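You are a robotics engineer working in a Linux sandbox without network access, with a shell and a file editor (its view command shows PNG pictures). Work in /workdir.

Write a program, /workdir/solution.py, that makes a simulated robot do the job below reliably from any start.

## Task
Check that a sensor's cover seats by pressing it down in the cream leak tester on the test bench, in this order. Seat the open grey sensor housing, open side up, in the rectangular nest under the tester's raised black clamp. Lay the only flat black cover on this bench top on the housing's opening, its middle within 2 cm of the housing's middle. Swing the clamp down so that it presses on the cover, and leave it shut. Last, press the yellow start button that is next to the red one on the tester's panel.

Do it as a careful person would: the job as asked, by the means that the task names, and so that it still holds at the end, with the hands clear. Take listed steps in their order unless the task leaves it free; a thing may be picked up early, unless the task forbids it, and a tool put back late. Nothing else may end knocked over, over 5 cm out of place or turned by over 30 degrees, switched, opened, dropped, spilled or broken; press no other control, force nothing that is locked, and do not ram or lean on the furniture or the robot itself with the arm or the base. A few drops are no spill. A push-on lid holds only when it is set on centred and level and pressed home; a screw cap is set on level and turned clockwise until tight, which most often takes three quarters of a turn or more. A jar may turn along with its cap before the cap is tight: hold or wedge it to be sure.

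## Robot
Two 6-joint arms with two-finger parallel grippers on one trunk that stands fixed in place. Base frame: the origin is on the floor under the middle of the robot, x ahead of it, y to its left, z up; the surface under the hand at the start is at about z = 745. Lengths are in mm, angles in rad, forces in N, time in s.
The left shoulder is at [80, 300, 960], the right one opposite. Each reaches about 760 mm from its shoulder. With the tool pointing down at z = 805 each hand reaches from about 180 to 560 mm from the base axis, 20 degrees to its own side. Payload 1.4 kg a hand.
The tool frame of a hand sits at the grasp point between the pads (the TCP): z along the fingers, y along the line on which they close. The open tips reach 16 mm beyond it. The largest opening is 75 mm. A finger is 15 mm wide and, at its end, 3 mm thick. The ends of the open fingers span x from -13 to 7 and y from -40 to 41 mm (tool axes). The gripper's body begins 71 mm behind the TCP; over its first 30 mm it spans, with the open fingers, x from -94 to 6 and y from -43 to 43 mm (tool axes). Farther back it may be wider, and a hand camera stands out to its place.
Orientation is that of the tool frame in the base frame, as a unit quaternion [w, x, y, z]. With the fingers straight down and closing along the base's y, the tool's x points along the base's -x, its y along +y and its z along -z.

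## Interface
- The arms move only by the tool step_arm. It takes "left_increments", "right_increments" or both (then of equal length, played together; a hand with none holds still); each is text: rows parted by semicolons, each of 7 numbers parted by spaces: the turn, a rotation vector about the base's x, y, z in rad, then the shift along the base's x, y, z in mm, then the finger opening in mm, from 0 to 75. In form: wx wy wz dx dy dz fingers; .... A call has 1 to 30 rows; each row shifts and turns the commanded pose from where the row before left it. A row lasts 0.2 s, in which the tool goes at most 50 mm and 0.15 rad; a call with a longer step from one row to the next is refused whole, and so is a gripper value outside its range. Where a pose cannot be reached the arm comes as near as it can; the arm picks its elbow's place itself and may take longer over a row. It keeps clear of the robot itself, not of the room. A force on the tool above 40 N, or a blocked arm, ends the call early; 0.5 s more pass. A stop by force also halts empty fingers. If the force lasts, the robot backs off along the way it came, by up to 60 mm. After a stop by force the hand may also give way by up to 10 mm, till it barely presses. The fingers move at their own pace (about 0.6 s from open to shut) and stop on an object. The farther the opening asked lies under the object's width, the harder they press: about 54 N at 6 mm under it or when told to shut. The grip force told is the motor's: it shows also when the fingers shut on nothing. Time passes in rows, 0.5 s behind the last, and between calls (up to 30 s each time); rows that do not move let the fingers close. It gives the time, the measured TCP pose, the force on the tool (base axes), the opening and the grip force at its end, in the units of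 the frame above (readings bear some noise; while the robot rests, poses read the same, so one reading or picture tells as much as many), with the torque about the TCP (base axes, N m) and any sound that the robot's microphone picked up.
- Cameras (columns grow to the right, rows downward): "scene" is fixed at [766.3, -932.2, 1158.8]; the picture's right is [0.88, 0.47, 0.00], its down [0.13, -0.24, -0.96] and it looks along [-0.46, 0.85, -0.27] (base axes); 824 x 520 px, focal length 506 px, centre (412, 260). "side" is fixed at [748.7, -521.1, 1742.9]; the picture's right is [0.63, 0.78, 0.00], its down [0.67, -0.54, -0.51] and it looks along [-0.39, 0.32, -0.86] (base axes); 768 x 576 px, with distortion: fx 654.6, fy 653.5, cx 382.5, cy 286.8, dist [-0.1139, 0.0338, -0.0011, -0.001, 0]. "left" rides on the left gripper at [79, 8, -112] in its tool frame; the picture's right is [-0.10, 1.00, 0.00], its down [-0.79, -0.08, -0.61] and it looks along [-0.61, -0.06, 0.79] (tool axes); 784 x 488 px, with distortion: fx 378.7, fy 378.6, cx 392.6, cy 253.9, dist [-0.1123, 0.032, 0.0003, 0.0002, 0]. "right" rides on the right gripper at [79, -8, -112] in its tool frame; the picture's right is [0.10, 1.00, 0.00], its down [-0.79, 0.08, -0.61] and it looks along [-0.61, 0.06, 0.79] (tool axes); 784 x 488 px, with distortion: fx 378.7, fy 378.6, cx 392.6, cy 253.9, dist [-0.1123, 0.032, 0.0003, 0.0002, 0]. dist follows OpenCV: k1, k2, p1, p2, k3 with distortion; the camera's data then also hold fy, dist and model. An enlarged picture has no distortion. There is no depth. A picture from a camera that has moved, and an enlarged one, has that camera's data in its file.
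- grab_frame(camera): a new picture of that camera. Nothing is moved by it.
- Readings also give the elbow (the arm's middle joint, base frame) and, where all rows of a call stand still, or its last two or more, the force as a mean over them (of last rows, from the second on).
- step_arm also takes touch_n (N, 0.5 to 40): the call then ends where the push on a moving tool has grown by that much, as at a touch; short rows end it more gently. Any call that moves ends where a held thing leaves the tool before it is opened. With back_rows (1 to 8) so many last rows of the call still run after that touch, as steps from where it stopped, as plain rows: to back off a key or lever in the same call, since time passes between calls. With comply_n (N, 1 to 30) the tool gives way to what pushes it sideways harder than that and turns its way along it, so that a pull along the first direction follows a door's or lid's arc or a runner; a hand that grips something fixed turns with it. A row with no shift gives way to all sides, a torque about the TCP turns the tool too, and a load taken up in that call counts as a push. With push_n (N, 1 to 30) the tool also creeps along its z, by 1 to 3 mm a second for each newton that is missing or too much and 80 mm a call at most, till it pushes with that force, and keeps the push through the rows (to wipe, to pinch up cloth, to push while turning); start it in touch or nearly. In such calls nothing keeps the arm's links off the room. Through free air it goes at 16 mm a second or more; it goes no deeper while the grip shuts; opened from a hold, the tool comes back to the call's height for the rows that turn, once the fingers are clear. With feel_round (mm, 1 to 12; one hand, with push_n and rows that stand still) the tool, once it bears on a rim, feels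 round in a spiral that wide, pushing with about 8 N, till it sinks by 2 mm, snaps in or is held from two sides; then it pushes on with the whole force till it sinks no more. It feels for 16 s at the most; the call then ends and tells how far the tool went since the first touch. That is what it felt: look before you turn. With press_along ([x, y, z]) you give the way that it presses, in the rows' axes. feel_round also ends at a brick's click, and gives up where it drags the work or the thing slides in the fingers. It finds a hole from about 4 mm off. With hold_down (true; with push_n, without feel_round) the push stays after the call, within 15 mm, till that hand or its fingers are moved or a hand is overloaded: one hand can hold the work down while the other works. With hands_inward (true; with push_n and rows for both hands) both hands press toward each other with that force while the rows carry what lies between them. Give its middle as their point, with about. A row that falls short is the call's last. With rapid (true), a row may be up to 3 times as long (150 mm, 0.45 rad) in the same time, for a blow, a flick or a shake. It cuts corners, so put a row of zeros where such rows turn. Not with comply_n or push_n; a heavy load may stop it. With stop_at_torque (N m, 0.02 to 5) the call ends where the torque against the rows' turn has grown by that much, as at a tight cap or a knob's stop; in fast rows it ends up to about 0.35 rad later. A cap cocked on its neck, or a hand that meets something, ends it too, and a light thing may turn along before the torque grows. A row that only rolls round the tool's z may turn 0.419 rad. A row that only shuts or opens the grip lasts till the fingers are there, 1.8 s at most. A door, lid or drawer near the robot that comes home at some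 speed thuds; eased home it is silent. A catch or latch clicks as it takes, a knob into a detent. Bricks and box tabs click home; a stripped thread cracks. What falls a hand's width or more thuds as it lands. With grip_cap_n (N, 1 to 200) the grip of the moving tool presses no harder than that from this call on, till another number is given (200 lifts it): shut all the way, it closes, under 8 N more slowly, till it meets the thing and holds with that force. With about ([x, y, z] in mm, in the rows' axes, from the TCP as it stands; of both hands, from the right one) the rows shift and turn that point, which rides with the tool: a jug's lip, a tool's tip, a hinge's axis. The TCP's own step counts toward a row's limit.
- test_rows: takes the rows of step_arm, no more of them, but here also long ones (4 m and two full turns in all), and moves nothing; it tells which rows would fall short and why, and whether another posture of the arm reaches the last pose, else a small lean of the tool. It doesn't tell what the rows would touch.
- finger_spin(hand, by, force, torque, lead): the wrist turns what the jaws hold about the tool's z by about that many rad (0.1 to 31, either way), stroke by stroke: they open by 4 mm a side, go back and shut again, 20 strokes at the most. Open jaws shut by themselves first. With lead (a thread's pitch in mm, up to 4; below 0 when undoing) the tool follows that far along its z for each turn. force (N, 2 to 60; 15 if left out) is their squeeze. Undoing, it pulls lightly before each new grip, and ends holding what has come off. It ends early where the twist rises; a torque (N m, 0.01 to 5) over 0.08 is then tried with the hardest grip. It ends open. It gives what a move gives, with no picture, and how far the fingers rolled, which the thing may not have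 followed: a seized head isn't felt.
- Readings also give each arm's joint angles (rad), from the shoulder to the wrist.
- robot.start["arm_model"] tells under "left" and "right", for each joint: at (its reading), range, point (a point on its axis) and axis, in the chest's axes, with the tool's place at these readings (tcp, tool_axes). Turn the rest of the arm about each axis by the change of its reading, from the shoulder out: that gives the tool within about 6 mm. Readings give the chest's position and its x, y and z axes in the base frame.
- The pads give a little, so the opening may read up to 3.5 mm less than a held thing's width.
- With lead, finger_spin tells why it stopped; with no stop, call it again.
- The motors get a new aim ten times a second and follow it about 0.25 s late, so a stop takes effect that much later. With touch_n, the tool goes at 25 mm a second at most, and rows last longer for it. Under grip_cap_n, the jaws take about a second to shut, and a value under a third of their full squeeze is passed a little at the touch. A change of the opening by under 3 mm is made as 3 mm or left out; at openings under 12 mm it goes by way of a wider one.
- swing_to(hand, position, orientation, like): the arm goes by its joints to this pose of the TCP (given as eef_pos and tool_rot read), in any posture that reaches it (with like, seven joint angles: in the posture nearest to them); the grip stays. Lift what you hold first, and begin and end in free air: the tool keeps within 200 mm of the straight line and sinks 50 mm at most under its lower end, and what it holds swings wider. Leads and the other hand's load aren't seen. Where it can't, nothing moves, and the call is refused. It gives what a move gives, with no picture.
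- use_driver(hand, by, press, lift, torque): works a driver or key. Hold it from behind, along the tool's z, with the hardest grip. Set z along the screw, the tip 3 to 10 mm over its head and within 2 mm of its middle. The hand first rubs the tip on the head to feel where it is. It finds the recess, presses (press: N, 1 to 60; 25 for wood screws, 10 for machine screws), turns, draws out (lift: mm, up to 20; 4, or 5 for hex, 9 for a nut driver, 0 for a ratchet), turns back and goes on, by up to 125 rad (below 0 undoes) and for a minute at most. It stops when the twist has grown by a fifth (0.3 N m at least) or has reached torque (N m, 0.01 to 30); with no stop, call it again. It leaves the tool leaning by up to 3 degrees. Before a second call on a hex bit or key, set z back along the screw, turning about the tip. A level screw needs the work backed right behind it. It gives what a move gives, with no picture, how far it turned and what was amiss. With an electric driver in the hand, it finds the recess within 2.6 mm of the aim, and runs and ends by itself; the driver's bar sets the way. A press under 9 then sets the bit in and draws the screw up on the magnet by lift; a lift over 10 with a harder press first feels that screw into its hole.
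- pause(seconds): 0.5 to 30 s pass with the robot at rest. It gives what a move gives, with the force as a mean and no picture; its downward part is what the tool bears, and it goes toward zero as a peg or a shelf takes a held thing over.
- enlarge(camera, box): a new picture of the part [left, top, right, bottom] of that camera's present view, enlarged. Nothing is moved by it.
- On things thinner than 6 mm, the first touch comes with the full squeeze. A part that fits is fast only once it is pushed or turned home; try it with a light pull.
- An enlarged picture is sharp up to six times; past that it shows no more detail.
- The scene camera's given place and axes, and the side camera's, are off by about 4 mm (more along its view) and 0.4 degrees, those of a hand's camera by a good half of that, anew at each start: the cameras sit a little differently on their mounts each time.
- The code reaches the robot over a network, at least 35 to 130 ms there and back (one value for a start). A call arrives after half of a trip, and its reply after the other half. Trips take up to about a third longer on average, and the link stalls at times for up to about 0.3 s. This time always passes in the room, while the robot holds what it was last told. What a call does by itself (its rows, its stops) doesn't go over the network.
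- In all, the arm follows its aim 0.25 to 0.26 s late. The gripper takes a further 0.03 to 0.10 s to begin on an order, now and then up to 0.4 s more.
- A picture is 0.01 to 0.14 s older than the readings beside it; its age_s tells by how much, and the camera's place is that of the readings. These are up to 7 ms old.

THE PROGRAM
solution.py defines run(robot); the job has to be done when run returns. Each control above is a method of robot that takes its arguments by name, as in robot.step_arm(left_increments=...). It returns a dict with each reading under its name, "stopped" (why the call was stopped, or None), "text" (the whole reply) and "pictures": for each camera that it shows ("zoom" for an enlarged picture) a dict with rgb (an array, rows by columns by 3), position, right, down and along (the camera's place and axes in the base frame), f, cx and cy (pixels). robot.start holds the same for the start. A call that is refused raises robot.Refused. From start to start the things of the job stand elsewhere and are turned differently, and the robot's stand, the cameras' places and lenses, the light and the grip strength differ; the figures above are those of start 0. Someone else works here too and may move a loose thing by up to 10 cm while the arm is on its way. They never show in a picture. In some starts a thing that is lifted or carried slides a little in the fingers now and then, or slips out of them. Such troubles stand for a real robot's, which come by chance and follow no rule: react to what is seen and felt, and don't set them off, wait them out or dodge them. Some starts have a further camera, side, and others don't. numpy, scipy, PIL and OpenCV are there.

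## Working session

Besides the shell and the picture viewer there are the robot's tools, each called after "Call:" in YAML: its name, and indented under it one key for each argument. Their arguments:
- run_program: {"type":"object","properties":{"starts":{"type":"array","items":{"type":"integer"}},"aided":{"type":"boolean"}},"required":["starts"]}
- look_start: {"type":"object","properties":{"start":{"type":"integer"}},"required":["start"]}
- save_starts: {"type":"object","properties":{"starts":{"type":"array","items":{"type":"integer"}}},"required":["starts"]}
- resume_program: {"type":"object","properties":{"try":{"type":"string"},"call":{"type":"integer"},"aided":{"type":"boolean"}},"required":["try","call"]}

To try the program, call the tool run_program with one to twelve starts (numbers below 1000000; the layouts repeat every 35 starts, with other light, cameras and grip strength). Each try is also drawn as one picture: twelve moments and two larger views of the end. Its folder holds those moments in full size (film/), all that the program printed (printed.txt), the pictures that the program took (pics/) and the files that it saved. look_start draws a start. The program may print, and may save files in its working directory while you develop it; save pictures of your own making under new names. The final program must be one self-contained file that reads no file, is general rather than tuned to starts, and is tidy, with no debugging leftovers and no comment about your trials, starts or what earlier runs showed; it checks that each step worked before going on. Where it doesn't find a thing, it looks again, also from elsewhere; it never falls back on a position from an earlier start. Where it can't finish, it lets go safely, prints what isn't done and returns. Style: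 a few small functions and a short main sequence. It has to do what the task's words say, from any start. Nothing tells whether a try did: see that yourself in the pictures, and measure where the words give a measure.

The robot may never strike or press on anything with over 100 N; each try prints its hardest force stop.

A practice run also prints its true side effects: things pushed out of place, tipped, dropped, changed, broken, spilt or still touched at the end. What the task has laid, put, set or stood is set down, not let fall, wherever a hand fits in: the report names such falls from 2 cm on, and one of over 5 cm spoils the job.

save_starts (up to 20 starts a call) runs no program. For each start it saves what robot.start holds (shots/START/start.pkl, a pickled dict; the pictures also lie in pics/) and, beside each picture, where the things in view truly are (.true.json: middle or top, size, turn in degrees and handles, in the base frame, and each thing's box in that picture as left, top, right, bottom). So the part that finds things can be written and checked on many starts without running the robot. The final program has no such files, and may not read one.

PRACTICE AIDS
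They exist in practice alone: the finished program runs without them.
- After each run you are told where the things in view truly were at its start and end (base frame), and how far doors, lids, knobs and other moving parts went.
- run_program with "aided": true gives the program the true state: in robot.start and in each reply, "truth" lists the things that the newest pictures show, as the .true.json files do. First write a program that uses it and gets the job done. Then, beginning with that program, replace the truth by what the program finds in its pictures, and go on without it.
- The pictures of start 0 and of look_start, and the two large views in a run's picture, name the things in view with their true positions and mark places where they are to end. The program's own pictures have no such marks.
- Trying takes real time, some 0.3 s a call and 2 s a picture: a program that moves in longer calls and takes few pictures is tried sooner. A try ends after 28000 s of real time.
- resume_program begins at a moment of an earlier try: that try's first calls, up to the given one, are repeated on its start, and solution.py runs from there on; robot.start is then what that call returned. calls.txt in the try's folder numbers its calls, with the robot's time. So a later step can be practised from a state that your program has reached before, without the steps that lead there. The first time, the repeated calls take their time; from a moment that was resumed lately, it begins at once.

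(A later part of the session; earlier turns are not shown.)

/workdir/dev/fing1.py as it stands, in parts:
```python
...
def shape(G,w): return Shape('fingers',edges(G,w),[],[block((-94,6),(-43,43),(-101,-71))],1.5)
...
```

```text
truly, at the start (base frame, mm): sensor housing middle [472.0, 171.0, 756.0], turned -42.0 degrees; leak tester nest top [540.0, -100.0, 775.0], turned -90.0 degrees; cover middle [377.0, -342.0, 746.0], turned -170.0 degrees; leak tester clamp middle [613.0, -100.0, 900.0], turned to 85.0 degrees (shut 0.0, open 85.0); leak tester start button middle [723.0, -135.0, 995.0], slid to -0.0 (shut 0.0, open 5.0); pin press power switch middle [458.0, 365.0, 787.0], turned to 0.0 degrees (shut 0.0, open 90.0); pin press right start button middle [515.0, 350.0, 822.0], slid to -0.0 (shut 0.0, open 5.0); connector pin row middle [612.0, 241.0, 774.0], slid to 0.0 (shut 0.0, open 6.0); capacitor middle [636.0, 218.0, 909.0], turned -88.0 degrees; connector middle [612.0, 241.0, 759.0], turned -88.0 degrees; pin press ram middle [594.0, 445.0, 989.0], slid to -0.0 (shut 0.0, open 68.0); connector pin row middle [668.0, 240.0, 774.0], slid to 0.0 (shut 0.0, open 6.0); pin press left start button middle [515.0, 570.0, 822.0], slid to -0.0 (shut 0.0, open 5.0); relay middle [618.0, 132.0, 765.0], turned -92.0 degrees; parts bin middle [667.0, 241.0, 795.0], turned -90.0 degrees; connector middle [668.0, 240.0, 759.0], turned -88.0 degrees
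truly, at the end (base frame, mm): sensor housing middle [536.0, -102.0, 786.0], turned -90.0 degrees; leak tester nest top [540.0, -100.0, 775.0], turned -90.0 degrees; cover middle [535.0, -102.0, 798.0], turned 89.0 degrees; leak tester clamp middle [551.0, -100.0, 821.0], turned to 0.5 degrees (shut 0.0, open 85.0); leak tester start button middle [723.0, -135.0, 995.0], slid to -0.0 (shut 0.0, open 5.0); leak tester power switch middle [718.0, -295.0, 990.0], turned to 90.0 degrees (shut 0.0, open 90.0); heat sink middle [645.0, 109.0, 900.0], turned -88.0 degrees; pin press power switch middle [458.0, 365.0, 787.0], turned to 0.0 degrees (shut 0.0, open 90.0); parts bin middle [705.0, 109.0, 936.0], turned -90.0 degrees; heat sink middle [704.0, 108.0, 900.0], turned -90.0 degrees; heat sink middle [764.0, 109.0, 900.0], turned -91.0 degrees; relay middle [618.0, 85.0, 765.0], turned -91.0 degrees; pin press ram middle [594.0, 445.0, 989.0], slid to -0.0 (shut 0.0, open 68.0); parts bin middle [667.0, 109.0, 795.0], turned -90.0 degrees; scanner dock power switch middle [530.0, 752.0, 797.0], turned to 0.0 degrees (shut 0.0, open 90.0); spare scanner middle [589.0, 707.0, 867.0], turned -90.0 degrees
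truly, parts that move: leak tester clamp turns from 0 (shut) to 85 (open) degrees: 85 at the start, 0.5 to 85 on the way, 0.5 at the end; leak tester start button slides from 0 (shut) to 5 (open) mm: -0 at the start, -0 to 5 on the way, -0 at the end; pin press power switch turns from 0 (shut) to 90 (open) degrees: 0 at the start, 0 to 0 on the way, 0 at the end; pin press right start button slides from 0 (shut) to 5 (open) mm: -0 at the start, -0 to -0 on the way, -0 at the end; connector pin row slides from 0 (shut) to 6 (open) mm: 0 at the start, 0 to 0 on the way, 0 at the end; pin press ram slides from 0 (shut) to 68 (open) mm: -0 at the start, -0 to -0 on the way, -0 at the end; pin press left start button slides from 0 (shut) to 5 (open) mm: -0 at the start, -0 to -0 on the way, -0 at the end; scanner dock power switch turns from 0 (shut) to 90 (open) degrees: 0 at the start, 0 to 0 on the way, 0 at the end

start 202: the program ran to its end; ended at 263 s after 147 calls; force stops 0; side effects: none; picture: runs/035_start202/film.png
truly, at the start (base frame, mm): sensor housing middle [400.0, 131.0, 756.0], turned 22.0 degrees; leak tester nest top [540.0, -150.0, 775.0], turned -90.0 degrees; cover middle [372.0, -257.0, 746.0], turned -125.0 degrees; leak tester clamp middle [613.0, -150.0, 900.0], turned to 85.0 degrees (shut 0.0, open 85.0); leak tester start button middle [723.0, -185.0, 995.0], slid to -0.0 (shut 0.0, open 5.0); pin press power switch middle [458.0, 315.0, 787.0], turned to 0.0 degrees (shut 0.0, open 90.0); pin press right start button middle [515.0, 300.0, 822.0], slid to -0.0 (shut 0.0, open 5.0); pin press ram middle [594.0, 395.0, 989.0], slid to -0.0 (shut 0.0, open 68.0); capacitor middle [636.0, 212.0, 909.0],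 turned -89.0 degrees; pin press left start button middle [515.0, 520.0, 822.0], slid to -0.0 (shut 0.0, open 5.0); capacitor middle [636.0, 168.0, 909.0], turned -88.0 degrees; connector pin row middle [629.0, 191.0, 774.0], slid to 0.0 (shut 0.0, open 6.0); connector middle [629.0, 191.0, 759.0], turned -88.0 degrees; capacitor middle [682.0, 212.0, 909.0], turned -88.0 degrees; connector pin row middle [685.0, 190.0, 774.0], slid to 0.0 (shut 0.0, open 6.0); connector middle [685.0, 190.0, 759.0], turned -88.0 degrees
truly, at the end (base frame, mm): sensor housing middle [540.0, -149.0, 786.0], turned 90.0 degrees; leak tester nest top [540.0, -150.0, 775.0], turned -90.0 degrees; cover middle [539.0, -149.0, 798.0], turned 89.0 degrees; leak tester clamp middle [551.0, -150.0, 821.0], turned to 0.5 degrees (shut 0.0, open 85.0); leak tester start button middle [723.0, -185.0, 995.0], slid to -0.0 (shut 0.0, open 5.0); leak tester power switch middle [718.0, -345.0, 990.0], turned to 90.0 degrees (shut 0.0, open 90.0); pin press left start button middle [515.0, 520.0, 822.0], slid to -0.0 (shut 0.0, open 5.0); heat sink middle [645.0, 59.0, 900.0], turned -88.0 degrees; parts bin middle [705.0, 59.0, 936.0], turned -90.0 degrees; heat sink middle [704.0, 58.0, 900.0], turned -90.0 degrees; pin press power switch middle [458.0, 315.0, 787.0], turned to 0.0 degrees (shut 0.0, open 90.0); heat sink middle [764.0, 59.0, 900.0], turned -91.0 degrees; relay middle [635.0, 35.0, 765.0], turned -91.0 degrees; pin press ram middle [594.0, 395.0, 989.0], slid to -0.0 (shut 0.0, open 68.0); parts bin middle [684.0, 59.0, 795.0], turned -90.0 degrees; pin press right start button middle [515.0, 300.0, 822.0], slid to -0.0 (shut 0.0, open 5.0)
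truly, parts that move: leak tester clamp turns from 0 (shut) to 85 (open) degrees: 85 at the start, 0.5 to 85 on the way, 0.5 at the end; leak tester start button slides from 0 (shut) to 5 (open) mm: -0 at the start, -0 to 5 on the way, -0 at the end; pin press power switch turns from 0 (shut) to 90 (open) degrees: 0 at the start, 0 to 0 on the way, 0 at the end; pin press right start button slides from 0 (shut) to 5 (open) mm: -0 at the start, -0 to -0 on the way, -0 at the end; pin press ram slides from 0 (shut) to 68 (open) mm: -0 at the start, -0 to -0 on the way, -0 at the end; pin press left start button slides from 0 (shut) to 5 (open) mm: -0 at the start, -0 to -0 on the way, -0 at the end; connector pin row slides from 0 (shut) to 6 (open) mm: 0 at the start, 0 to 0 on the way, 0 at the end; leak tester power switch turns from 0 (shut) to 90 (open) degrees: 90 at the start, 90 to 90 on the way, 90 at the end

start 203: the program ran to its end; ended at 216 s after 124 calls; force stops 0; side effects: none; picture: runs/035_start203/film.png
truly, at the start (base frame, mm): sensor housing middle [455.0, -66.0, 756.0], turned 29.0 degrees; leak tester nest top [540.0, -200.0, 775.0], turned -90.0 degrees; cover middle [469.0, -408.0, 746.0], turned 155.0 degrees; leak tester clamp middle [613.0, -200.0, 900.0], turned to 85.0 degrees (shut 0.0, open 85.0); leak tester start button middle [723.0, -235.0, 995.0], slid to -0.0 (shut 0.0, open 5.0); pin press power switch middle [458.0, 265.0, 787.0], turned to 0.0 degrees (shut 0.0, open 90.0); pin press right start button middle [515.0, 250.0, 822.0], slid to -0.0 (shut 0.0, open 5.0); pin press left start button middle [515.0, 470.0, 822.0], slid to -0.0 (shut 0.0, open 5.0); pin press ram middle [594.0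, 345.0, 989.0], slid to -0.0 (shut 0.0, open 68.0); connector pin row middle [616.0, 141.0, 774.0], slid to 0.0 (shut 0.0, open 6.0); connector middle [616.0, 141.0, 759.0], turned -88.0 degrees; connector pin row middle [672.0, 140.0, 774.0], slid to 0.0 (shut 0.0, open 6.0); parts bin middle [671.0, 141.0, 795.0], turned -90.0 degrees; connector middle [672.0, 140.0, 759.0], turned -88.0 degrees; leak tester power switch middle [718.0, -395.0, 990.0], turned to 90.0 degrees (shut 0.0, open 90.0); parts bin middle [705.0, 141.0, 936.0], turned -90.0 degrees
truly, at the end (base frame, mm): sensor housing middle [538.0, -201.0, 786.0], turned -91.0 degrees; leak tester nest top [540.0, -200.0, 775.0], turned -90.0 degrees; cover middle [537.0, -202.0, 798.0], turned 89.0 degrees; leak tester clamp middle [551.0, -200.0, 821.0], turned to 0.5 degrees (shut 0.0, open 85.0); leak tester start button middle [723.0, -235.0, 995.0], slid to -0.0 (shut 0.0, open 5.0); leak tester power switch middle [718.0, -395.0, 990.0], turned to 90.0 degrees (shut 0.0, open 90.0); pin press left start button middle [515.0, 470.0, 822.0], slid to -0.0 (shut 0.0, open 5.0); heat sink middle [645.0, 9.0, 900.0], turned -88.0 degrees; parts bin middle [705.0, 9.0, 936.0], turned -90.0 degrees; heat sink middle [704.0, 8.0, 900.0], turned -90.0 degrees; scanner dock power switch middle [530.0, 652.0, 797.0], turned to 0.0 degrees (shut 0.0, open 90.0); spare scanner middle [589.0, 607.0, 867.0], turned -90.0 degrees; heat sink middle [764.0, 9.0, 900.0], turned -91.0 degrees; relay middle [622.0, -15.0, 765.0], turned -91.0 degrees; code scanner middle [589.0, 697.0, 867.0], turned -90.0 degrees; parts bin middle [671.0, 9.0, 795.0], turned -90.0 degrees
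truly, parts that move: leak tester clamp turns from 0 (shut) to 85 (open) degrees: 85 at the start, 0.5 to 85 on the way, 0.5 at the end; leak tester start button slides from 0 (shut) to 5 (open) mm: -0 at the start, -0 to 5 on the way, -0 at the end; pin press power switch turns from 0 (shut) to 90 (open) degrees: 0 at the start, 0 to 0 on the way, 0 at the end; pin press right start button slides from 0 (shut) to 5 (open) mm: -0 at the start, -0 to -0 on the way, -0 at the end; pin press left start button slides from 0 (shut) to 5 (open) mm: -0 at the start, -0 to -0 on the way, -0 at the end; pin press ram slides from 0 (shut) to 68 (open) mm: -0 at the start, -0 to -0 on the way, -0 at the end; connector pin row slides from 0 (shut) to 6 (open) mm: 0 at the start, 0 to 0 on the way, 0 at the end; leak tester power switch turns from 0 (shut) to 90 (open) degrees: 90 at the start, 90 to 90 on the way, 90 at the end

start 204: the program ran to its end; ended at 263 s after 154 calls; force stops 0; side effects: none; picture: runs/035_start204/film.png
truly, at the start (base frame, mm): sensor housing middle [493.0, 95.0, 756.0], turned 108.0 degrees; leak tester nest top [540.0, -150.0, 775.0], turned -90.0 degrees; cover middle [388.0, -461.0, 746.0], turned -124.0 degrees; leak tester clamp middle [613.0, -150.0, 900.0], turned to 85.0 degrees (shut 0.0, open 85.0); leak tester start button middle [723.0, -185.0, 995.0], slid to -0.0 (shut 0.0, open 5.0); pin press power switch middle [458.0, 315.0, 787.0], turned to 0.0 degrees (shut 0.0, open 90.0); pin press right start button middle [515.0, 300.0, 822.0], slid to -0.0 (shut 0.0, open 5.0); pin press ram middle [594.0, 395.0, 989.0], slid to -0.0 (shut 0.0, open 68.0); capacitor middle [636.0, 212.0, 909.0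], turned -89.0 degrees; pin press left start button middle [515.0, 520.0, 822.0], slid to -0.0 (shut 0.0, open 5.0); connector pin row middle [622.0, 191.0, 774.0], slid to 0.0 (shut 0.0, open 6.0); capacitor middle [636.0, 168.0, 909.0], turned -88.0 degrees; connector middle [622.0, 191.0, 759.0], turned -88.0 degrees; capacitor middle [682.0, 212.0, 909.0], turned -88.0 degrees; connector pin row middle [678.0, 190.0, 774.0], slid to 0.0 (shut 0.0, open 6.0); connector middle [678.0, 190.0, 759.0], turned -88.0 degrees
truly, at the end (base frame, mm): sensor housing middle [539.0, -149.0, 786.0], turned 90.0 degrees; leak tester nest top [540.0, -150.0, 775.0], turned -90.0 degrees; cover middle [536.0, -148.0, 798.0], turned -90.0 degrees; leak tester clamp middle [550.0, -150.0, 822.0], turned to 0.6 degrees (shut 0.0, open 85.0); leak tester start button middle [723.0, -185.0, 995.0], slid to -0.0 (shut 0.0, open 5.0); leak tester power switch middle [718.0, -345.0, 990.0], turned to 90.0 degrees (shut 0.0, open 90.0); heat sink middle [645.0, 59.0, 900.0], turned -88.0 degrees; parts bin middle [705.0, 59.0, 936.0], turned -90.0 degrees; heat sink middle [704.0, 58.0, 900.0], turned -90.0 degrees; pin press power switch middle [458.0, 315.0, 787.0], turned to 0.0 degrees (shut 0.0, open 90.0); heat sink middle [764.0, 59.0, 900.0], turned -91.0 degrees; spare scanner middle [589.0, 657.0, 867.0], turned -90.0 degrees; relay middle [628.0, 35.0, 765.0], turned -91.0 degrees; pin press ram middle [594.0, 395.0, 989.0], slid to -0.0 (shut 0.0, open 68.0); parts bin middle [677.0, 59.0, 795.0], turned -90.0 degrees; pin press right start button middle [515.0, 300.0, 822.0], slid to -0.0 (shut 0.0, open 5.0)
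truly, parts that move: leak tester clamp turns from 0 (shut) to 85 (open) degrees: 85 at the start, 0.5 to 85 on the way, 0.6 at the end; leak tester start button slides from 0 (shut) to 5 (open) mm: -0 at the start, -0 to 5 on the way, -0 at the end; pin press power switch turns from 0 (shut) to 90 (open) degrees: 0 at the start, 0 to 0 on the way, 0 at the end; pin press right start button slides from 0 (shut) to 5 (open) mm: -0 at the start, -0 to -0 on the way, -0 at the end; pin press ram slides from 0 (shut) to 68 (open) mm: -0 at the start, -0 to -0 on the way, -0 at the end; pin press left start button slides from 0 (shut) to 5 (open) mm: -0 at the start, -0 to -0 on the way, -0 at the end; connector pin row slides from 0 (shut) to 6 (open) mm: 0 at the start, 0 to 0 on the way, 0 at the end; scanner dock power switch turns from 0 (shut) to 90 (open) degrees: 0 at the start, 0 to 0 on the way, 0 at the end

start 205: the program ran to its end; ended at 197 s after 113 calls; force stops 0; side effects: none; picture: runs/035_start205/film.png
truly, at the start (base frame, mm): sensor housing middle [391.0, -138.0, 756.0], turned 124.0 degrees; leak tester nest top [540.0, -200.0, 775.0], turned -90.0 degrees; cover middle [416.0, -442.0, 746.0], turned -179.0 degrees; leak tester clamp middle [613.0, -200.0, 900.0], turned to 85.0 degrees (shut 0.0, open 85.0); leak tester start button middle [723.0, -235.0, 995.0], slid to -0.0 (shut 0.0, open 5.0); pin press power switch middle [458.0, 265.0, 787.0], turned to 0.0 degrees (shut 0.0, open 90.0); pin press right start button middle [515.0, 250.0, 822.0], slid to -0.0 (shut 0.0, open 5.0); pin press left start button middle [515.0, 470.0, 822.0], slid to -0.0 (shut 0.0, open 5.0); pin press ram middle [594.0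, 345.0, 989.0], slid to -0.0 (shut 0.0, open 68.0); capacitor middle [636.0, 162.0, 909.0], turned -89.0 degrees; connector pin row middle [617.0, 141.0, 774.0], slid to 0.0 (shut 0.0, open 6.0); connector middle [617.0, 141.0, 759.0], turned -88.0 degrees; capacitor middle [636.0, 118.0, 909.0], turned -88.0 degrees; connector pin row middle [673.0, 140.0, 774.0], slid to 0.0 (shut 0.0, open 6.0); parts bin middle [672.0, 141.0, 795.0], turned -90.0 degrees; connector middle [673.0, 140.0, 759.0], turned -88.0 degrees
truly, at the end (base frame, mm): sensor housing middle [539.0, -199.0, 786.0], turned -90.0 degrees; leak tester nest top [540.0, -200.0, 775.0], turned -90.0 degrees; cover middle [536.0, -200.0, 798.0], turned 90.0 degrees; leak tester clamp middle [551.0, -200.0, 821.0], turned to 0.5 degrees (shut 0.0, open 85.0); leak tester start button middle [723.0, -235.0, 995.0], slid to -0.0 (shut 0.0, open 5.0); leak tester power switch middle [718.0, -395.0, 990.0], turned to 90.0 degrees (shut 0.0, open 90.0); pin press left start button middle [515.0, 470.0, 822.0], slid to -0.0 (shut 0.0, open 5.0); heat sink middle [645.0, 9.0, 900.0], turned -88.0 degrees; parts bin middle [705.0, 9.0, 936.0], turned -90.0 degrees; heat sink middle [704.0, 8.0, 900.0], turned -90.0 degrees; spare scanner middle [589.0, 607.0, 867.0], turned -90.0 degrees; heat sink middle [764.0, 9.0, 900.0], turned -91.0 degrees; relay middle [623.0, -15.0, 765.0], turned -91.0 degrees; parts bin middle [672.0, 9.0, 795.0], turned -90.0 degrees; pin press power switch middle [458.0, 265.0, 787.0], turned to 0.0 degrees (shut 0.0, open 90.0); relay middle [623.0, 32.0, 765.0], turned -92.0 degrees
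truly, parts that move: leak tester clamp turns from 0 (shut) to 85 (open) degrees: 85 at the start, 0.5 to 85 on the way, 0.5 at the end; leak tester start button slides from 0 (shut) to 5 (open) mm: -0 at the start, -0 to 5 on the way, -0 at the end; pin press power switch turns from 0 (shut) to 90 (open) degrees: 0 at the start, 0 to 0 on the way, 0 at the end; pin press right start button slides from 0 (shut) to 5 (open) mm: -0 at the start, -0 to -0 on the way, -0 at the end; pin press left start button slides from 0 (shut) to 5 (open) mm: -0 at the start, -0 to -0 on the way, -0 at the end; pin press ram slides from 0 (shut) to 68 (open) mm: -0 at the start, -0 to -0 on the way, -0 at the end; connector pin row slides from 0 (shut) to 6 (open) mm: 0 at the start, 0 to 0 on the way, 0 at the end; bush press right palm button slides from 0 (shut) to 5 (open) mm: -0 at the start, -0 to -0 on the way, -0 at the end

start 206: the program ran to its end; ended at 289 s after 160 calls; force stops 0; side effects: none; picture: runs/035_start206/film.png
truly, at the start (base frame, mm): sensor housing middle [445.0, 103.0, 756.0], turned -74.0 degrees; leak tester nest top [540.0, -100.0, 775.0], turned -90.0 degrees; cover middle [367.0, -233.0, 746.0], turned -30.0 degrees; leak tester clamp middle [613.0, -100.0, 900.0], turned to 85.0 degrees (shut 0.0, open 85.0); leak tester start button middle [723.0, -135.0, 995.0], slid to -0.0 (shut 0.0, open 5.0); pin press power switch middle [458.0, 365.0, 787.0], turned to 0.0 degrees (shut 0.0, open 90.0); pin press right start button middle [515.0, 350.0, 822.0], slid to -0.0 (shut 0.0, open 5.0); connector pin row middle [594.0, 241.0, 774.0], slid to 0.0 (shut 0.0, open 6.0); connector middle [594.0, 241.0, 759.0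], turned -88.0 degrees; capacitor middle [636.0, 218.0, 909.0], turned -88.0 degrees; pin press ram middle [594.0, 445.0, 989.0], slid to -0.0 (shut 0.0, open 68.0); connector pin row middle [650.0, 240.0, 774.0], slid to 0.0 (shut 0.0, open 6.0); parts bin middle [649.0, 241.0, 795.0], turned -90.0 degrees; connector middle [650.0, 240.0, 759.0], turned -88.0 degrees; relay middle [600.0, 132.0, 765.0], turned -92.0 degrees; pin press left start button middle [515.0, 570.0, 822.0], slid to -0.0 (shut 0.0, open 5.0)
truly, at the end (base frame, mm): sensor housing middle [539.0, -99.0, 786.0], turned 90.0 degrees; leak tester nest top [540.0, -100.0, 775.0], turned -90.0 degrees; cover middle [538.0, -101.0, 798.0], turned -90.0 degrees; leak tester clamp middle [551.0, -100.0, 821.0], turned to 0.5 degrees (shut 0.0, open 85.0); leak tester start button middle [723.0, -135.0, 995.0], slid to -0.0 (shut 0.0, open 5.0); leak tester power switch middle [718.0, -295.0, 990.0], turned to 90.0 degrees (shut 0.0, open 90.0); heat sink middle [645.0, 109.0, 900.0], turned -88.0 degrees; pin press power switch middle [458.0, 365.0, 787.0], turned to 0.0 degrees (shut 0.0, open 90.0); parts bin middle [705.0, 109.0, 936.0], turned -90.0 degrees; heat sink middle [704.0, 108.0, 900.0], turned -90.0 degrees; pin press right start button middle [515.0, 350.0, 822.0], slid to -0.0 (shut 0.0, open 5.0); heat sink middle [764.0, 109.0, 900.0], turned -91.0 degrees; pin press ram middle [594.0, 445.0, 989.0], slid to -0.0 (shut 0.0, open 68.0); parts bin middle [649.0, 109.0, 795.0], turned -90.0 degrees; scanner dock power switch middle [530.0, 752.0, 797.0], turned to 0.0 degrees (shut 0.0, open 90.0); spare scanner middle [589.0, 707.0, 867.0], turned -90.0 degrees
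truly, parts that move: leak tester clamp turns from 0 (shut) to 85 (open) degrees: 85 at the start, 0.5 to 85 on the way, 0.5 at the end; leak tester start button slides from 0 (shut) to 5 (open) mm: -0 at the start, -0 to 5 on the way, -0 at the end; pin press power switch turns from 0 (shut) to 90 (open) degrees: 0 at the start, 0 to 0 on the way, 0 at the end; pin press right start button slides from 0 (shut) to 5 (open) mm: -0 at the start, -0 to -0 on the way, -0 at the end; connector pin row slides from 0 (shut) to 6 (open) mm: 0 at the start, 0 to 0 on the way, 0 at the end; pin press ram slides from 0 (shut) to 68 (open) mm: -0 at the start, -0 to -0 on the way, -0 at the end; pin press left start button slides from 0 (shut) to 5 (open) mm: -0 at the start, -0 to -0 on the way, -0 at the end; scanner dock power switch turns from 0 (shut) to 90 (open) degrees: 0 at the start, 0 to 0 on the way, 0 at the end

start 207: the program ran to its end; ended at 241 s after 134 calls; force stops 0; side effects: none; picture: runs/035_start207/film.png
truly, at the start (base frame, mm): sensor housing middle [418.0, 71.0, 756.0], turned -118.0 degrees; leak tester nest top [490.0, -150.0, 775.0], turned -90.0 degrees; cover middle [401.0, -291.0, 746.0], turned 179.0 degrees; leak tester clamp middle [563.0, -150.0, 900.0], turned to 85.0 degrees (shut 0.0, open 85.0); pin press power switch middle [408.0, 315.0, 787.0], turned to 0.0 degrees (shut 0.0, open 90.0); pin press right start button middle [465.0, 300.0, 822.0], slid to -0.0 (shut 0.0, open 5.0); pin press ram middle [544.0, 395.0, 989.0], slid to -0.0 (shut 0.0, open 68.0); pin press left start button middle [465.0, 520.0, 822.0], slid to -0.0 (shut 0.0, open 5.0); leak tester power switch middle [668.0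, -345.0, 990.0], turned to 90.0 degrees (shut 0.0, open 90.0); connector pin row middle [565.0, 191.0, 774.0], slid to 0.0 (shut 0.0, open 6.0); connector middle [565.0, 191.0, 759.0], turned -88.0 degrees; connector pin row middle [621.0, 190.0, 774.0], slid to 0.0 (shut 0.0, open 6.0); connector middle [621.0, 190.0, 759.0], turned -88.0 degrees; parts bin middle [620.0, 191.0, 795.0], turned -90.0 degrees; relay middle [571.0, 82.0, 765.0], turned -92.0 degrees; heat sink middle [595.0, 59.0, 900.0], turned -88.0 degrees
truly, at the end (base frame, mm): sensor housing middle [490.0, -150.0, 786.0], turned -90.0 degrees; leak tester nest top [490.0, -150.0, 775.0], turned -90.0 degrees; cover middle [489.0, -150.0, 798.0], turned -90.0 degrees; leak tester clamp middle [501.0, -150.0, 821.0], turned to 0.5 degrees (shut 0.0, open 85.0); leak tester start button middle [673.0, -185.0, 995.0], slid to -0.0 (shut 0.0, open 5.0); leak tester power switch middle [668.0, -345.0, 990.0], turned to 90.0 degrees (shut 0.0, open 90.0); heat sink middle [595.0, 59.0, 900.0], turned -88.0 degrees; pin press power switch middle [408.0, 315.0, 787.0], turned to 0.0 degrees (shut 0.0, open 90.0); parts bin middle [655.0, 59.0, 936.0], turned -90.0 degrees; heat sink middle [654.0, 58.0, 900.0], turned -90.0 degrees; heat sink middle [714.0, 59.0, 900.0], turned -91.0 degrees; pin press ram middle [544.0, 395.0, 989.0], slid to -0.0 (shut 0.0, open 68.0); parts bin middle [620.0, 59.0, 795.0], turned -90.0 degrees; relay middle [571.0, 82.0, 765.0], turned -92.0 degrees; spare scanner middle [539.0, 657.0, 867.0], turned -90.0 degrees; relay middle [621.0, 84.0, 765.0], turned -89.0 degrees
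truly, parts that move: leak tester clamp turns from 0 (shut) to 85 (open) degrees: 85 at the start, 0.5 to 85 on the way, 0.5 at the end; pin press power switch turns from 0 (shut) to 90 (open) degrees: 0 at the start, 0 to 0 on the way, 0 at the end; pin press right start button slides from 0 (shut) to 5 (open) mm: -0 at the start, -0 to -0 on the way, -0 at the end; pin press ram slides from 0 (shut) to 68 (open) mm: -0 at the start, -0 to -0 on the way, -0 at the end; pin press left start button slides from 0 (shut) to 5 (open) mm: -0 at the start, -0 to -0 on the way, -0 at the end; leak tester power switch turns from 0 (shut) to 90 (open) degrees: 90 at the start, 90 to 90 on the way, 90 at the end; connector pin row slides from 0 (shut) to 6 (open) mm: 0 at the start, 0 to 0 on the way, 0 at the end; scanner dock power switch turns from 0 (shut) to 90 (open) degrees: 0 at the start, 0 to 0 on the way, 0 at the end

start 208: the program ran to its end; ended at 357 s after 190 calls; force stops 0; side effects: none; picture: runs/035_start208/film.png
truly, at the start (base frame, mm): sensor housing middle [446.0, 133.0, 756.0], turned 35.0 degrees; leak tester nest top [540.0, -150.0, 775.0], turned -90.0 degrees; cover middle [461.0, -302.0, 746.0], turned 58.0 degrees; leak tester clamp middle [613.0, -150.0, 900.0], turned to 85.0 degrees (shut 0.0, open 85.0); leak tester start button middle [723.0, -185.0, 995.0], slid to -0.0 (shut 0.0, open 5.0); pin press power switch middle [458.0, 315.0, 787.0], turned to 0.0 degrees (shut 0.0, open 90.0); pin press right start button middle [515.0, 300.0, 822.0], slid to -0.0 (shut 0.0, open 5.0); pin press ram middle [594.0, 395.0, 989.0], slid to -0.0 (shut 0.0, open 68.0); connector pin row middle [592.0, 191.0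, 774.0], slid to 0.0 (shut 0.0, open 6.0); capacitor middle [636.0, 212.0, 909.0], turned -89.0 degrees; connector middle [592.0, 191.0, 759.0], turned -88.0 degrees; pin press left start button middle [515.0, 520.0, 822.0], slid to -0.0 (shut 0.0, open 5.0); capacitor middle [636.0, 168.0, 909.0], turned -88.0 degrees; connector pin row middle [648.0, 190.0, 774.0], slid to 0.0 (shut 0.0, open 6.0); parts bin middle [647.0, 191.0, 795.0], turned -90.0 degrees; connector middle [648.0, 190.0, 759.0], turned -88.0 degrees
truly, at the end (base frame, mm): sensor housing middle [539.0, -150.0, 786.0], turned -90.0 degrees; leak tester nest top [540.0, -150.0, 775.0], turned -90.0 degrees; cover middle [534.0, -151.0, 798.0], turned -90.0 degrees; leak tester clamp middle [551.0, -150.0, 821.0], turned to 0.5 degrees (shut 0.0, open 85.0); leak tester start button middle [723.0, -185.0, 995.0], slid to -0.0 (shut 0.0, open 5.0); leak tester power switch middle [718.0, -345.0, 990.0], turned to 90.0 degrees (shut 0.0, open 90.0); pin press left start button middle [515.0, 520.0, 822.0], slid to -0.0 (shut 0.0, open 5.0); heat sink middle [645.0, 59.0, 900.0], turned -88.0 degrees; parts bin middle [705.0, 59.0, 936.0], turned -90.0 degrees; heat sink middle [704.0, 58.0, 900.0], turned -90.0 degrees; pin press power switch middle [458.0, 315.0, 787.0], turned to 0.0 degrees (shut 0.0, open 90.0); heat sink middle [764.0, 59.0, 900.0], turned -91.0 degrees; relay middle [598.0, 35.0, 765.0], turned -91.0 degrees; pin press right start button middle [515.0, 300.0, 822.0], slid to -0.0 (shut 0.0, open 5.0); parts bin middle [647.0, 59.0, 795.0], turned -90.0 degrees; relay middle [598.0, 82.0, 765.0], turned -92.0 degrees
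truly, parts that move: leak tester clamp turns from 0 (shut) to 85 (open) degrees: 85 at the start, 0.5 to 85 on the way, 0.5 at the end; leak tester start button slides from 0 (shut) to 5 (open) mm: -0 at the start, -0 to 5 on the way, -0 at the end; pin press power switch turns from 0 (shut) to 90 (open) degrees: 0 at the start, 0 to 0 on the way, 0 at the end; pin press right start button slides from 0 (shut) to 5 (open) mm: -0 at the start, -0 to -0 on the way, -0 at the end; pin press ram slides from 0 (shut) to 68 (open) mm: -0 at the start, -0 to -0 on the way, -0 at the end; connector pin row slides from 0 (shut) to 6 (open) mm: 0 at the start, 0 to 0 on the way, 0 at the end; pin press left start button slides from 0 (shut) to 5 (open) mm: -0 at the start, -0 to -0 on the way, -0 at the end; leak tester power switch turns from 0 (shut) to 90 (open) degrees: 90 at the start, 90 to 90 on the way, 90 at the end

start 209: the program ran to its end; ended at 184 s after 104 calls; force stops 0; side effects: none; picture: runs/035_start209/film.png
truly, at the start (base frame, mm): sensor housing middle [333.0, 167.0, 756.0], turned 179.0 degrees; leak tester nest top [490.0, -150.0, 775.0], turned -90.0 degrees; cover middle [358.0, -213.0, 746.0], turned -74.0 degrees; leak tester clamp middle [563.0, -150.0, 900.0], turned to 85.0 degrees (shut 0.0, open 85.0); leak tester start button middle [673.0, -185.0, 995.0], slid to -0.0 (shut 0.0, open 5.0); pin press power switch middle [408.0, 315.0, 787.0], turned to 0.0 degrees (shut 0.0, open 90.0); pin press right start button middle [465.0, 300.0, 822.0], slid to -0.0 (shut 0.0, open 5.0); pin press ram middle [544.0, 395.0, 989.0], slid to -0.0 (shut 0.0, open 68.0); pin press left start button middle [465.0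, 520.0, 822.0], slid to -0.0 (shut 0.0, open 5.0); connector pin row middle [538.0, 191.0, 774.0], slid to 0.0 (shut 0.0, open 6.0); connector middle [538.0, 191.0, 759.0], turned -88.0 degrees; leak tester power switch middle [668.0, -345.0, 990.0], turned to 90.0 degrees (shut 0.0, open 90.0); capacitor middle [586.0, 212.0, 909.0], turned -89.0 degrees; capacitor middle [586.0, 168.0, 909.0], turned -88.0 degrees; connector pin row middle [594.0, 190.0, 774.0], slid to 0.0 (shut 0.0, open 6.0); connector middle [594.0, 190.0, 759.0], turned -88.0 degrees
truly, at the end (base frame, mm): sensor housing middle [487.0, -151.0, 786.0], turned 90.0 degrees; leak tester nest top [490.0, -150.0, 775.0], turned -90.0 degrees; cover middle [486.0, -152.0, 798.0], turned -90.0 degrees; leak tester clamp middle [501.0, -150.0, 821.0], turned to 0.5 degrees (shut 0.0, open 85.0); leak tester start button middle [673.0, -185.0, 995.0], slid to -0.0 (shut 0.0, open 5.0); leak tester power switch middle [668.0, -345.0, 990.0], turned to 90.0 degrees (shut 0.0, open 90.0); pin press left start button middle [465.0, 520.0, 822.0], slid to -0.0 (shut 0.0, open 5.0); pin press power switch middle [408.0, 315.0, 787.0], turned to 0.0 degrees (shut 0.0, open 90.0); heat sink middle [595.0, 59.0, 900.0], turned -88.0 degrees; parts bin middle [655.0, 59.0, 936.0], turned -90.0 degrees; heat sink middle [654.0, 58.0, 900.0], turned -90.0 degrees; pin press right start button middle [465.0, 300.0, 822.0], slid to -0.0 (shut 0.0, open 5.0); heat sink middle [714.0, 59.0, 900.0], turned -91.0 degrees; relay middle [544.0, 35.0, 765.0], turned -91.0 degrees; pin press ram middle [544.0, 395.0, 989.0], slid to -0.0 (shut 0.0, open 68.0); parts bin middle [593.0, 59.0, 795.0], turned -90.0 degrees
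truly, parts that move: leak tester clamp turns from 0 (shut) to 85 (open) degrees: 85 at the start, 0.5 to 85 on the way, 0.5 at the end; leak tester start button slides from 0 (shut) to 5 (open) mm: -0 at the start, -0 to 5 on the way, -0 at the end; pin press power switch turns from 0 (shut) to 90 (open) degrees: 0 at the start, 0 to 0 on the way, 0 at the end; pin press right start button slides from 0 (shut) to 5 (open) mm: -0 at the start, -0 to -0 on the way, -0 at the end; pin press ram slides from 0 (shut) to 68 (open) mm: -0 at the start, -0 to -0 on the way, -0 at the end; pin press left start button slides from 0 (shut) to 5 (open) mm: -0 at the start, -0 to -0 on the way, -0 at the end; connector pin row slides from 0 (shut) to 6 (open) mm: 0 at the start, 0 to 0 on the way, 0 at the end; leak tester power switch turns from 0 (shut) to 90 (open) degrees: 90 at the start, 90 to 90 on the way, 90 at the end
```

```bash
cd /workdir && cmp solution.py dev/core.py && cmp solution.py runs/035_start198/solution.py && echo same; wc -c runs/035_start*/printed.txt; ls runs/035_start208; python3 - <<'E'
import glob,cv2,numpy as np
tiles=[]
for f in sorted(glob.glob('runs/035_start*/film.png')):
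    im=cv2.imread(f); h,w=im.shape[:2]
    d=f.split('/')[1]
    a=cv2.imread(sorted(glob.glob(f'runs/{d}/film/*.png'))[-1])
    a=cv2.resize(a,(300,190),interpolation=cv2.INTER_AREA)
    t=cv2.rotate(im[int(h*0.6):,w//2:],cv2.ROTATE_180)[40:260,300:560]
    t=np.hstack([a,cv2.resize(t,(200,190))])
    cv2.putText(t,d,(4,14),0,0.5,(0,0,255),1)
    tiles.append(t)
cv2.imwrite('dev/m2.png',np.vstack([np.hstack(tiles[i:i+3]) for i in range(0,12,3)]))
E
```

```text
same
0 runs/035_start198/printed.txt
0 runs/035_start199/printed.txt
0 runs/035_start200/printed.txt
0 runs/035_start201/printed.txt
0 runs/035_start202/printed.txt
0 runs/035_start203/printed.txt
0 runs/035_start204/printed.txt
0 runs/035_start205/printed.txt
0 runs/035_start206/printed.txt
0 runs/035_start207/printed.txt
0 runs/035_start208/printed.txt
0 runs/035_start209/printed.txt
0 total
calls.txt
film
film.png
pics
printed.txt
solution.py
```

View /workdir/dev/m2.png

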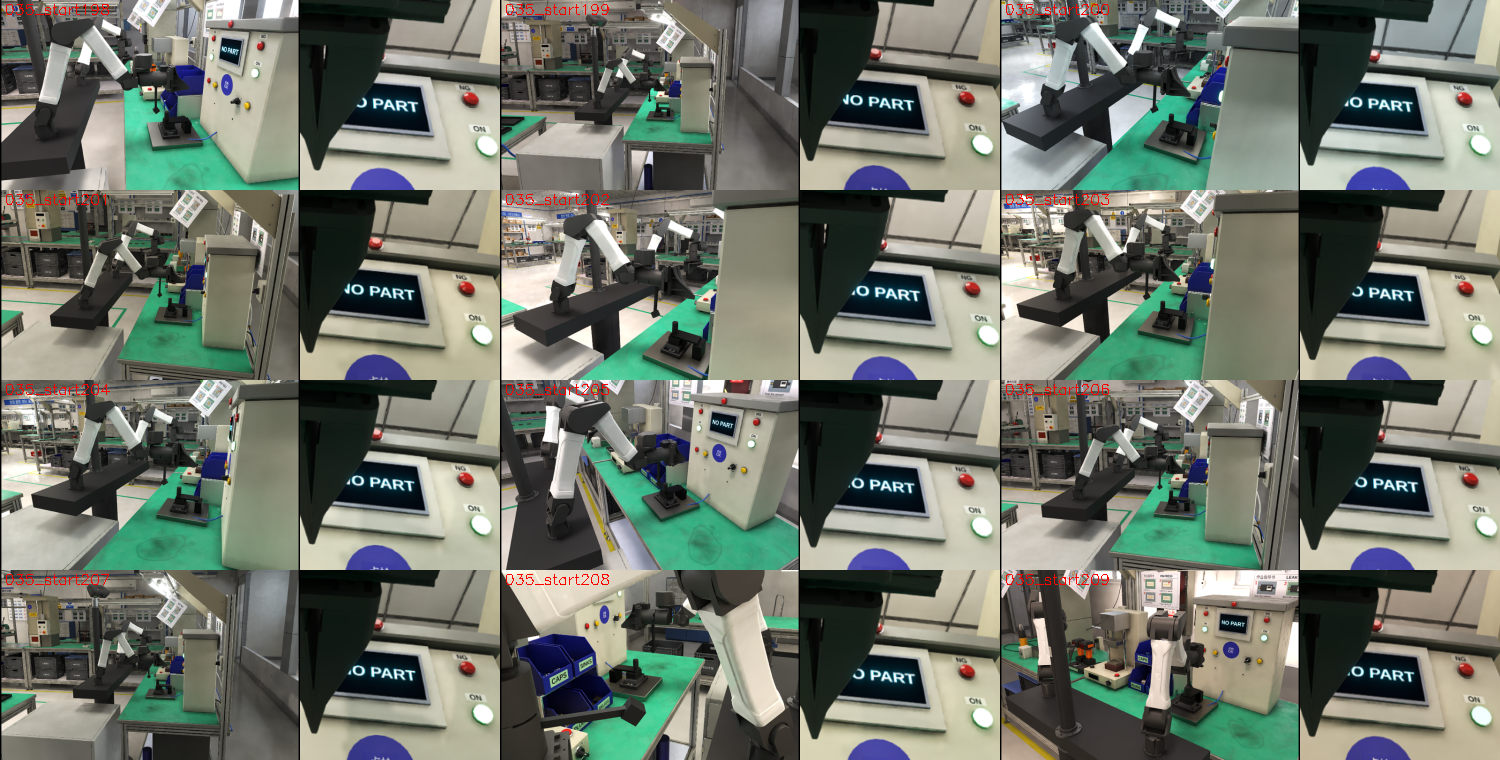

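View /workdir/runs/035_start208/film.png

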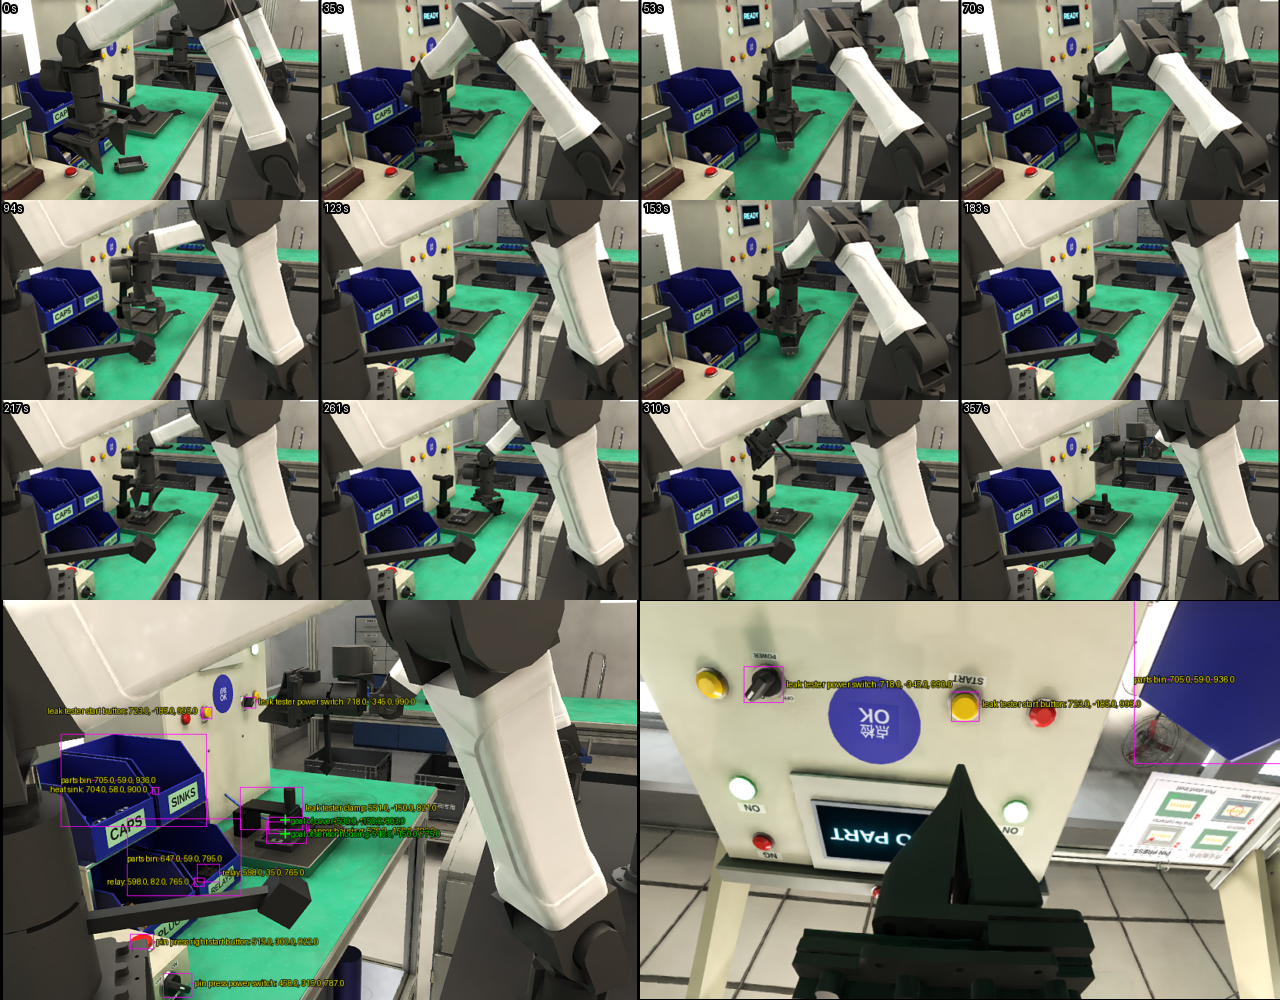

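```bash
cd /workdir && cat > dev/seq.py <<'E'
import sys,glob,cv2,numpy as np
def seq(d,out,n=40):
    fs=[f for f in sorted(glob.glob(f'runs/{d}/pics/*.png')) if not f.split('/')[-1].startswith('000')][:n]
    tiles=[]
    for f in fs:
        t=cv2.resize(cv2.imread(f),(250,156),interpolation=cv2.INTER_AREA)
        cv2.putText(t,f.split('/')[-1][:-4],(4,14),0,0.5,(0,255,255),1); tiles.append(t)
    while len(tiles)%6: tiles.append(np.zeros_like(tiles[0]))
    cv2.imwrite(out,np.vstack([np.hstack(tiles[i:i+6]) for i in range(0,len(tiles),6)]))
seq(sys.argv[1],sys.argv[2],int(sys.argv[3]))
E
python3 dev/seq.py 035_start208 dev/m1.png 42; python3 dev/seq.py 035_start201 dev/m2.png 42; python3 dev/seq.py 035_start200 dev/m3.png 42; python3 dev/seq.py 035_start206 dev/m4.png 42
```

```text
(no output)
```

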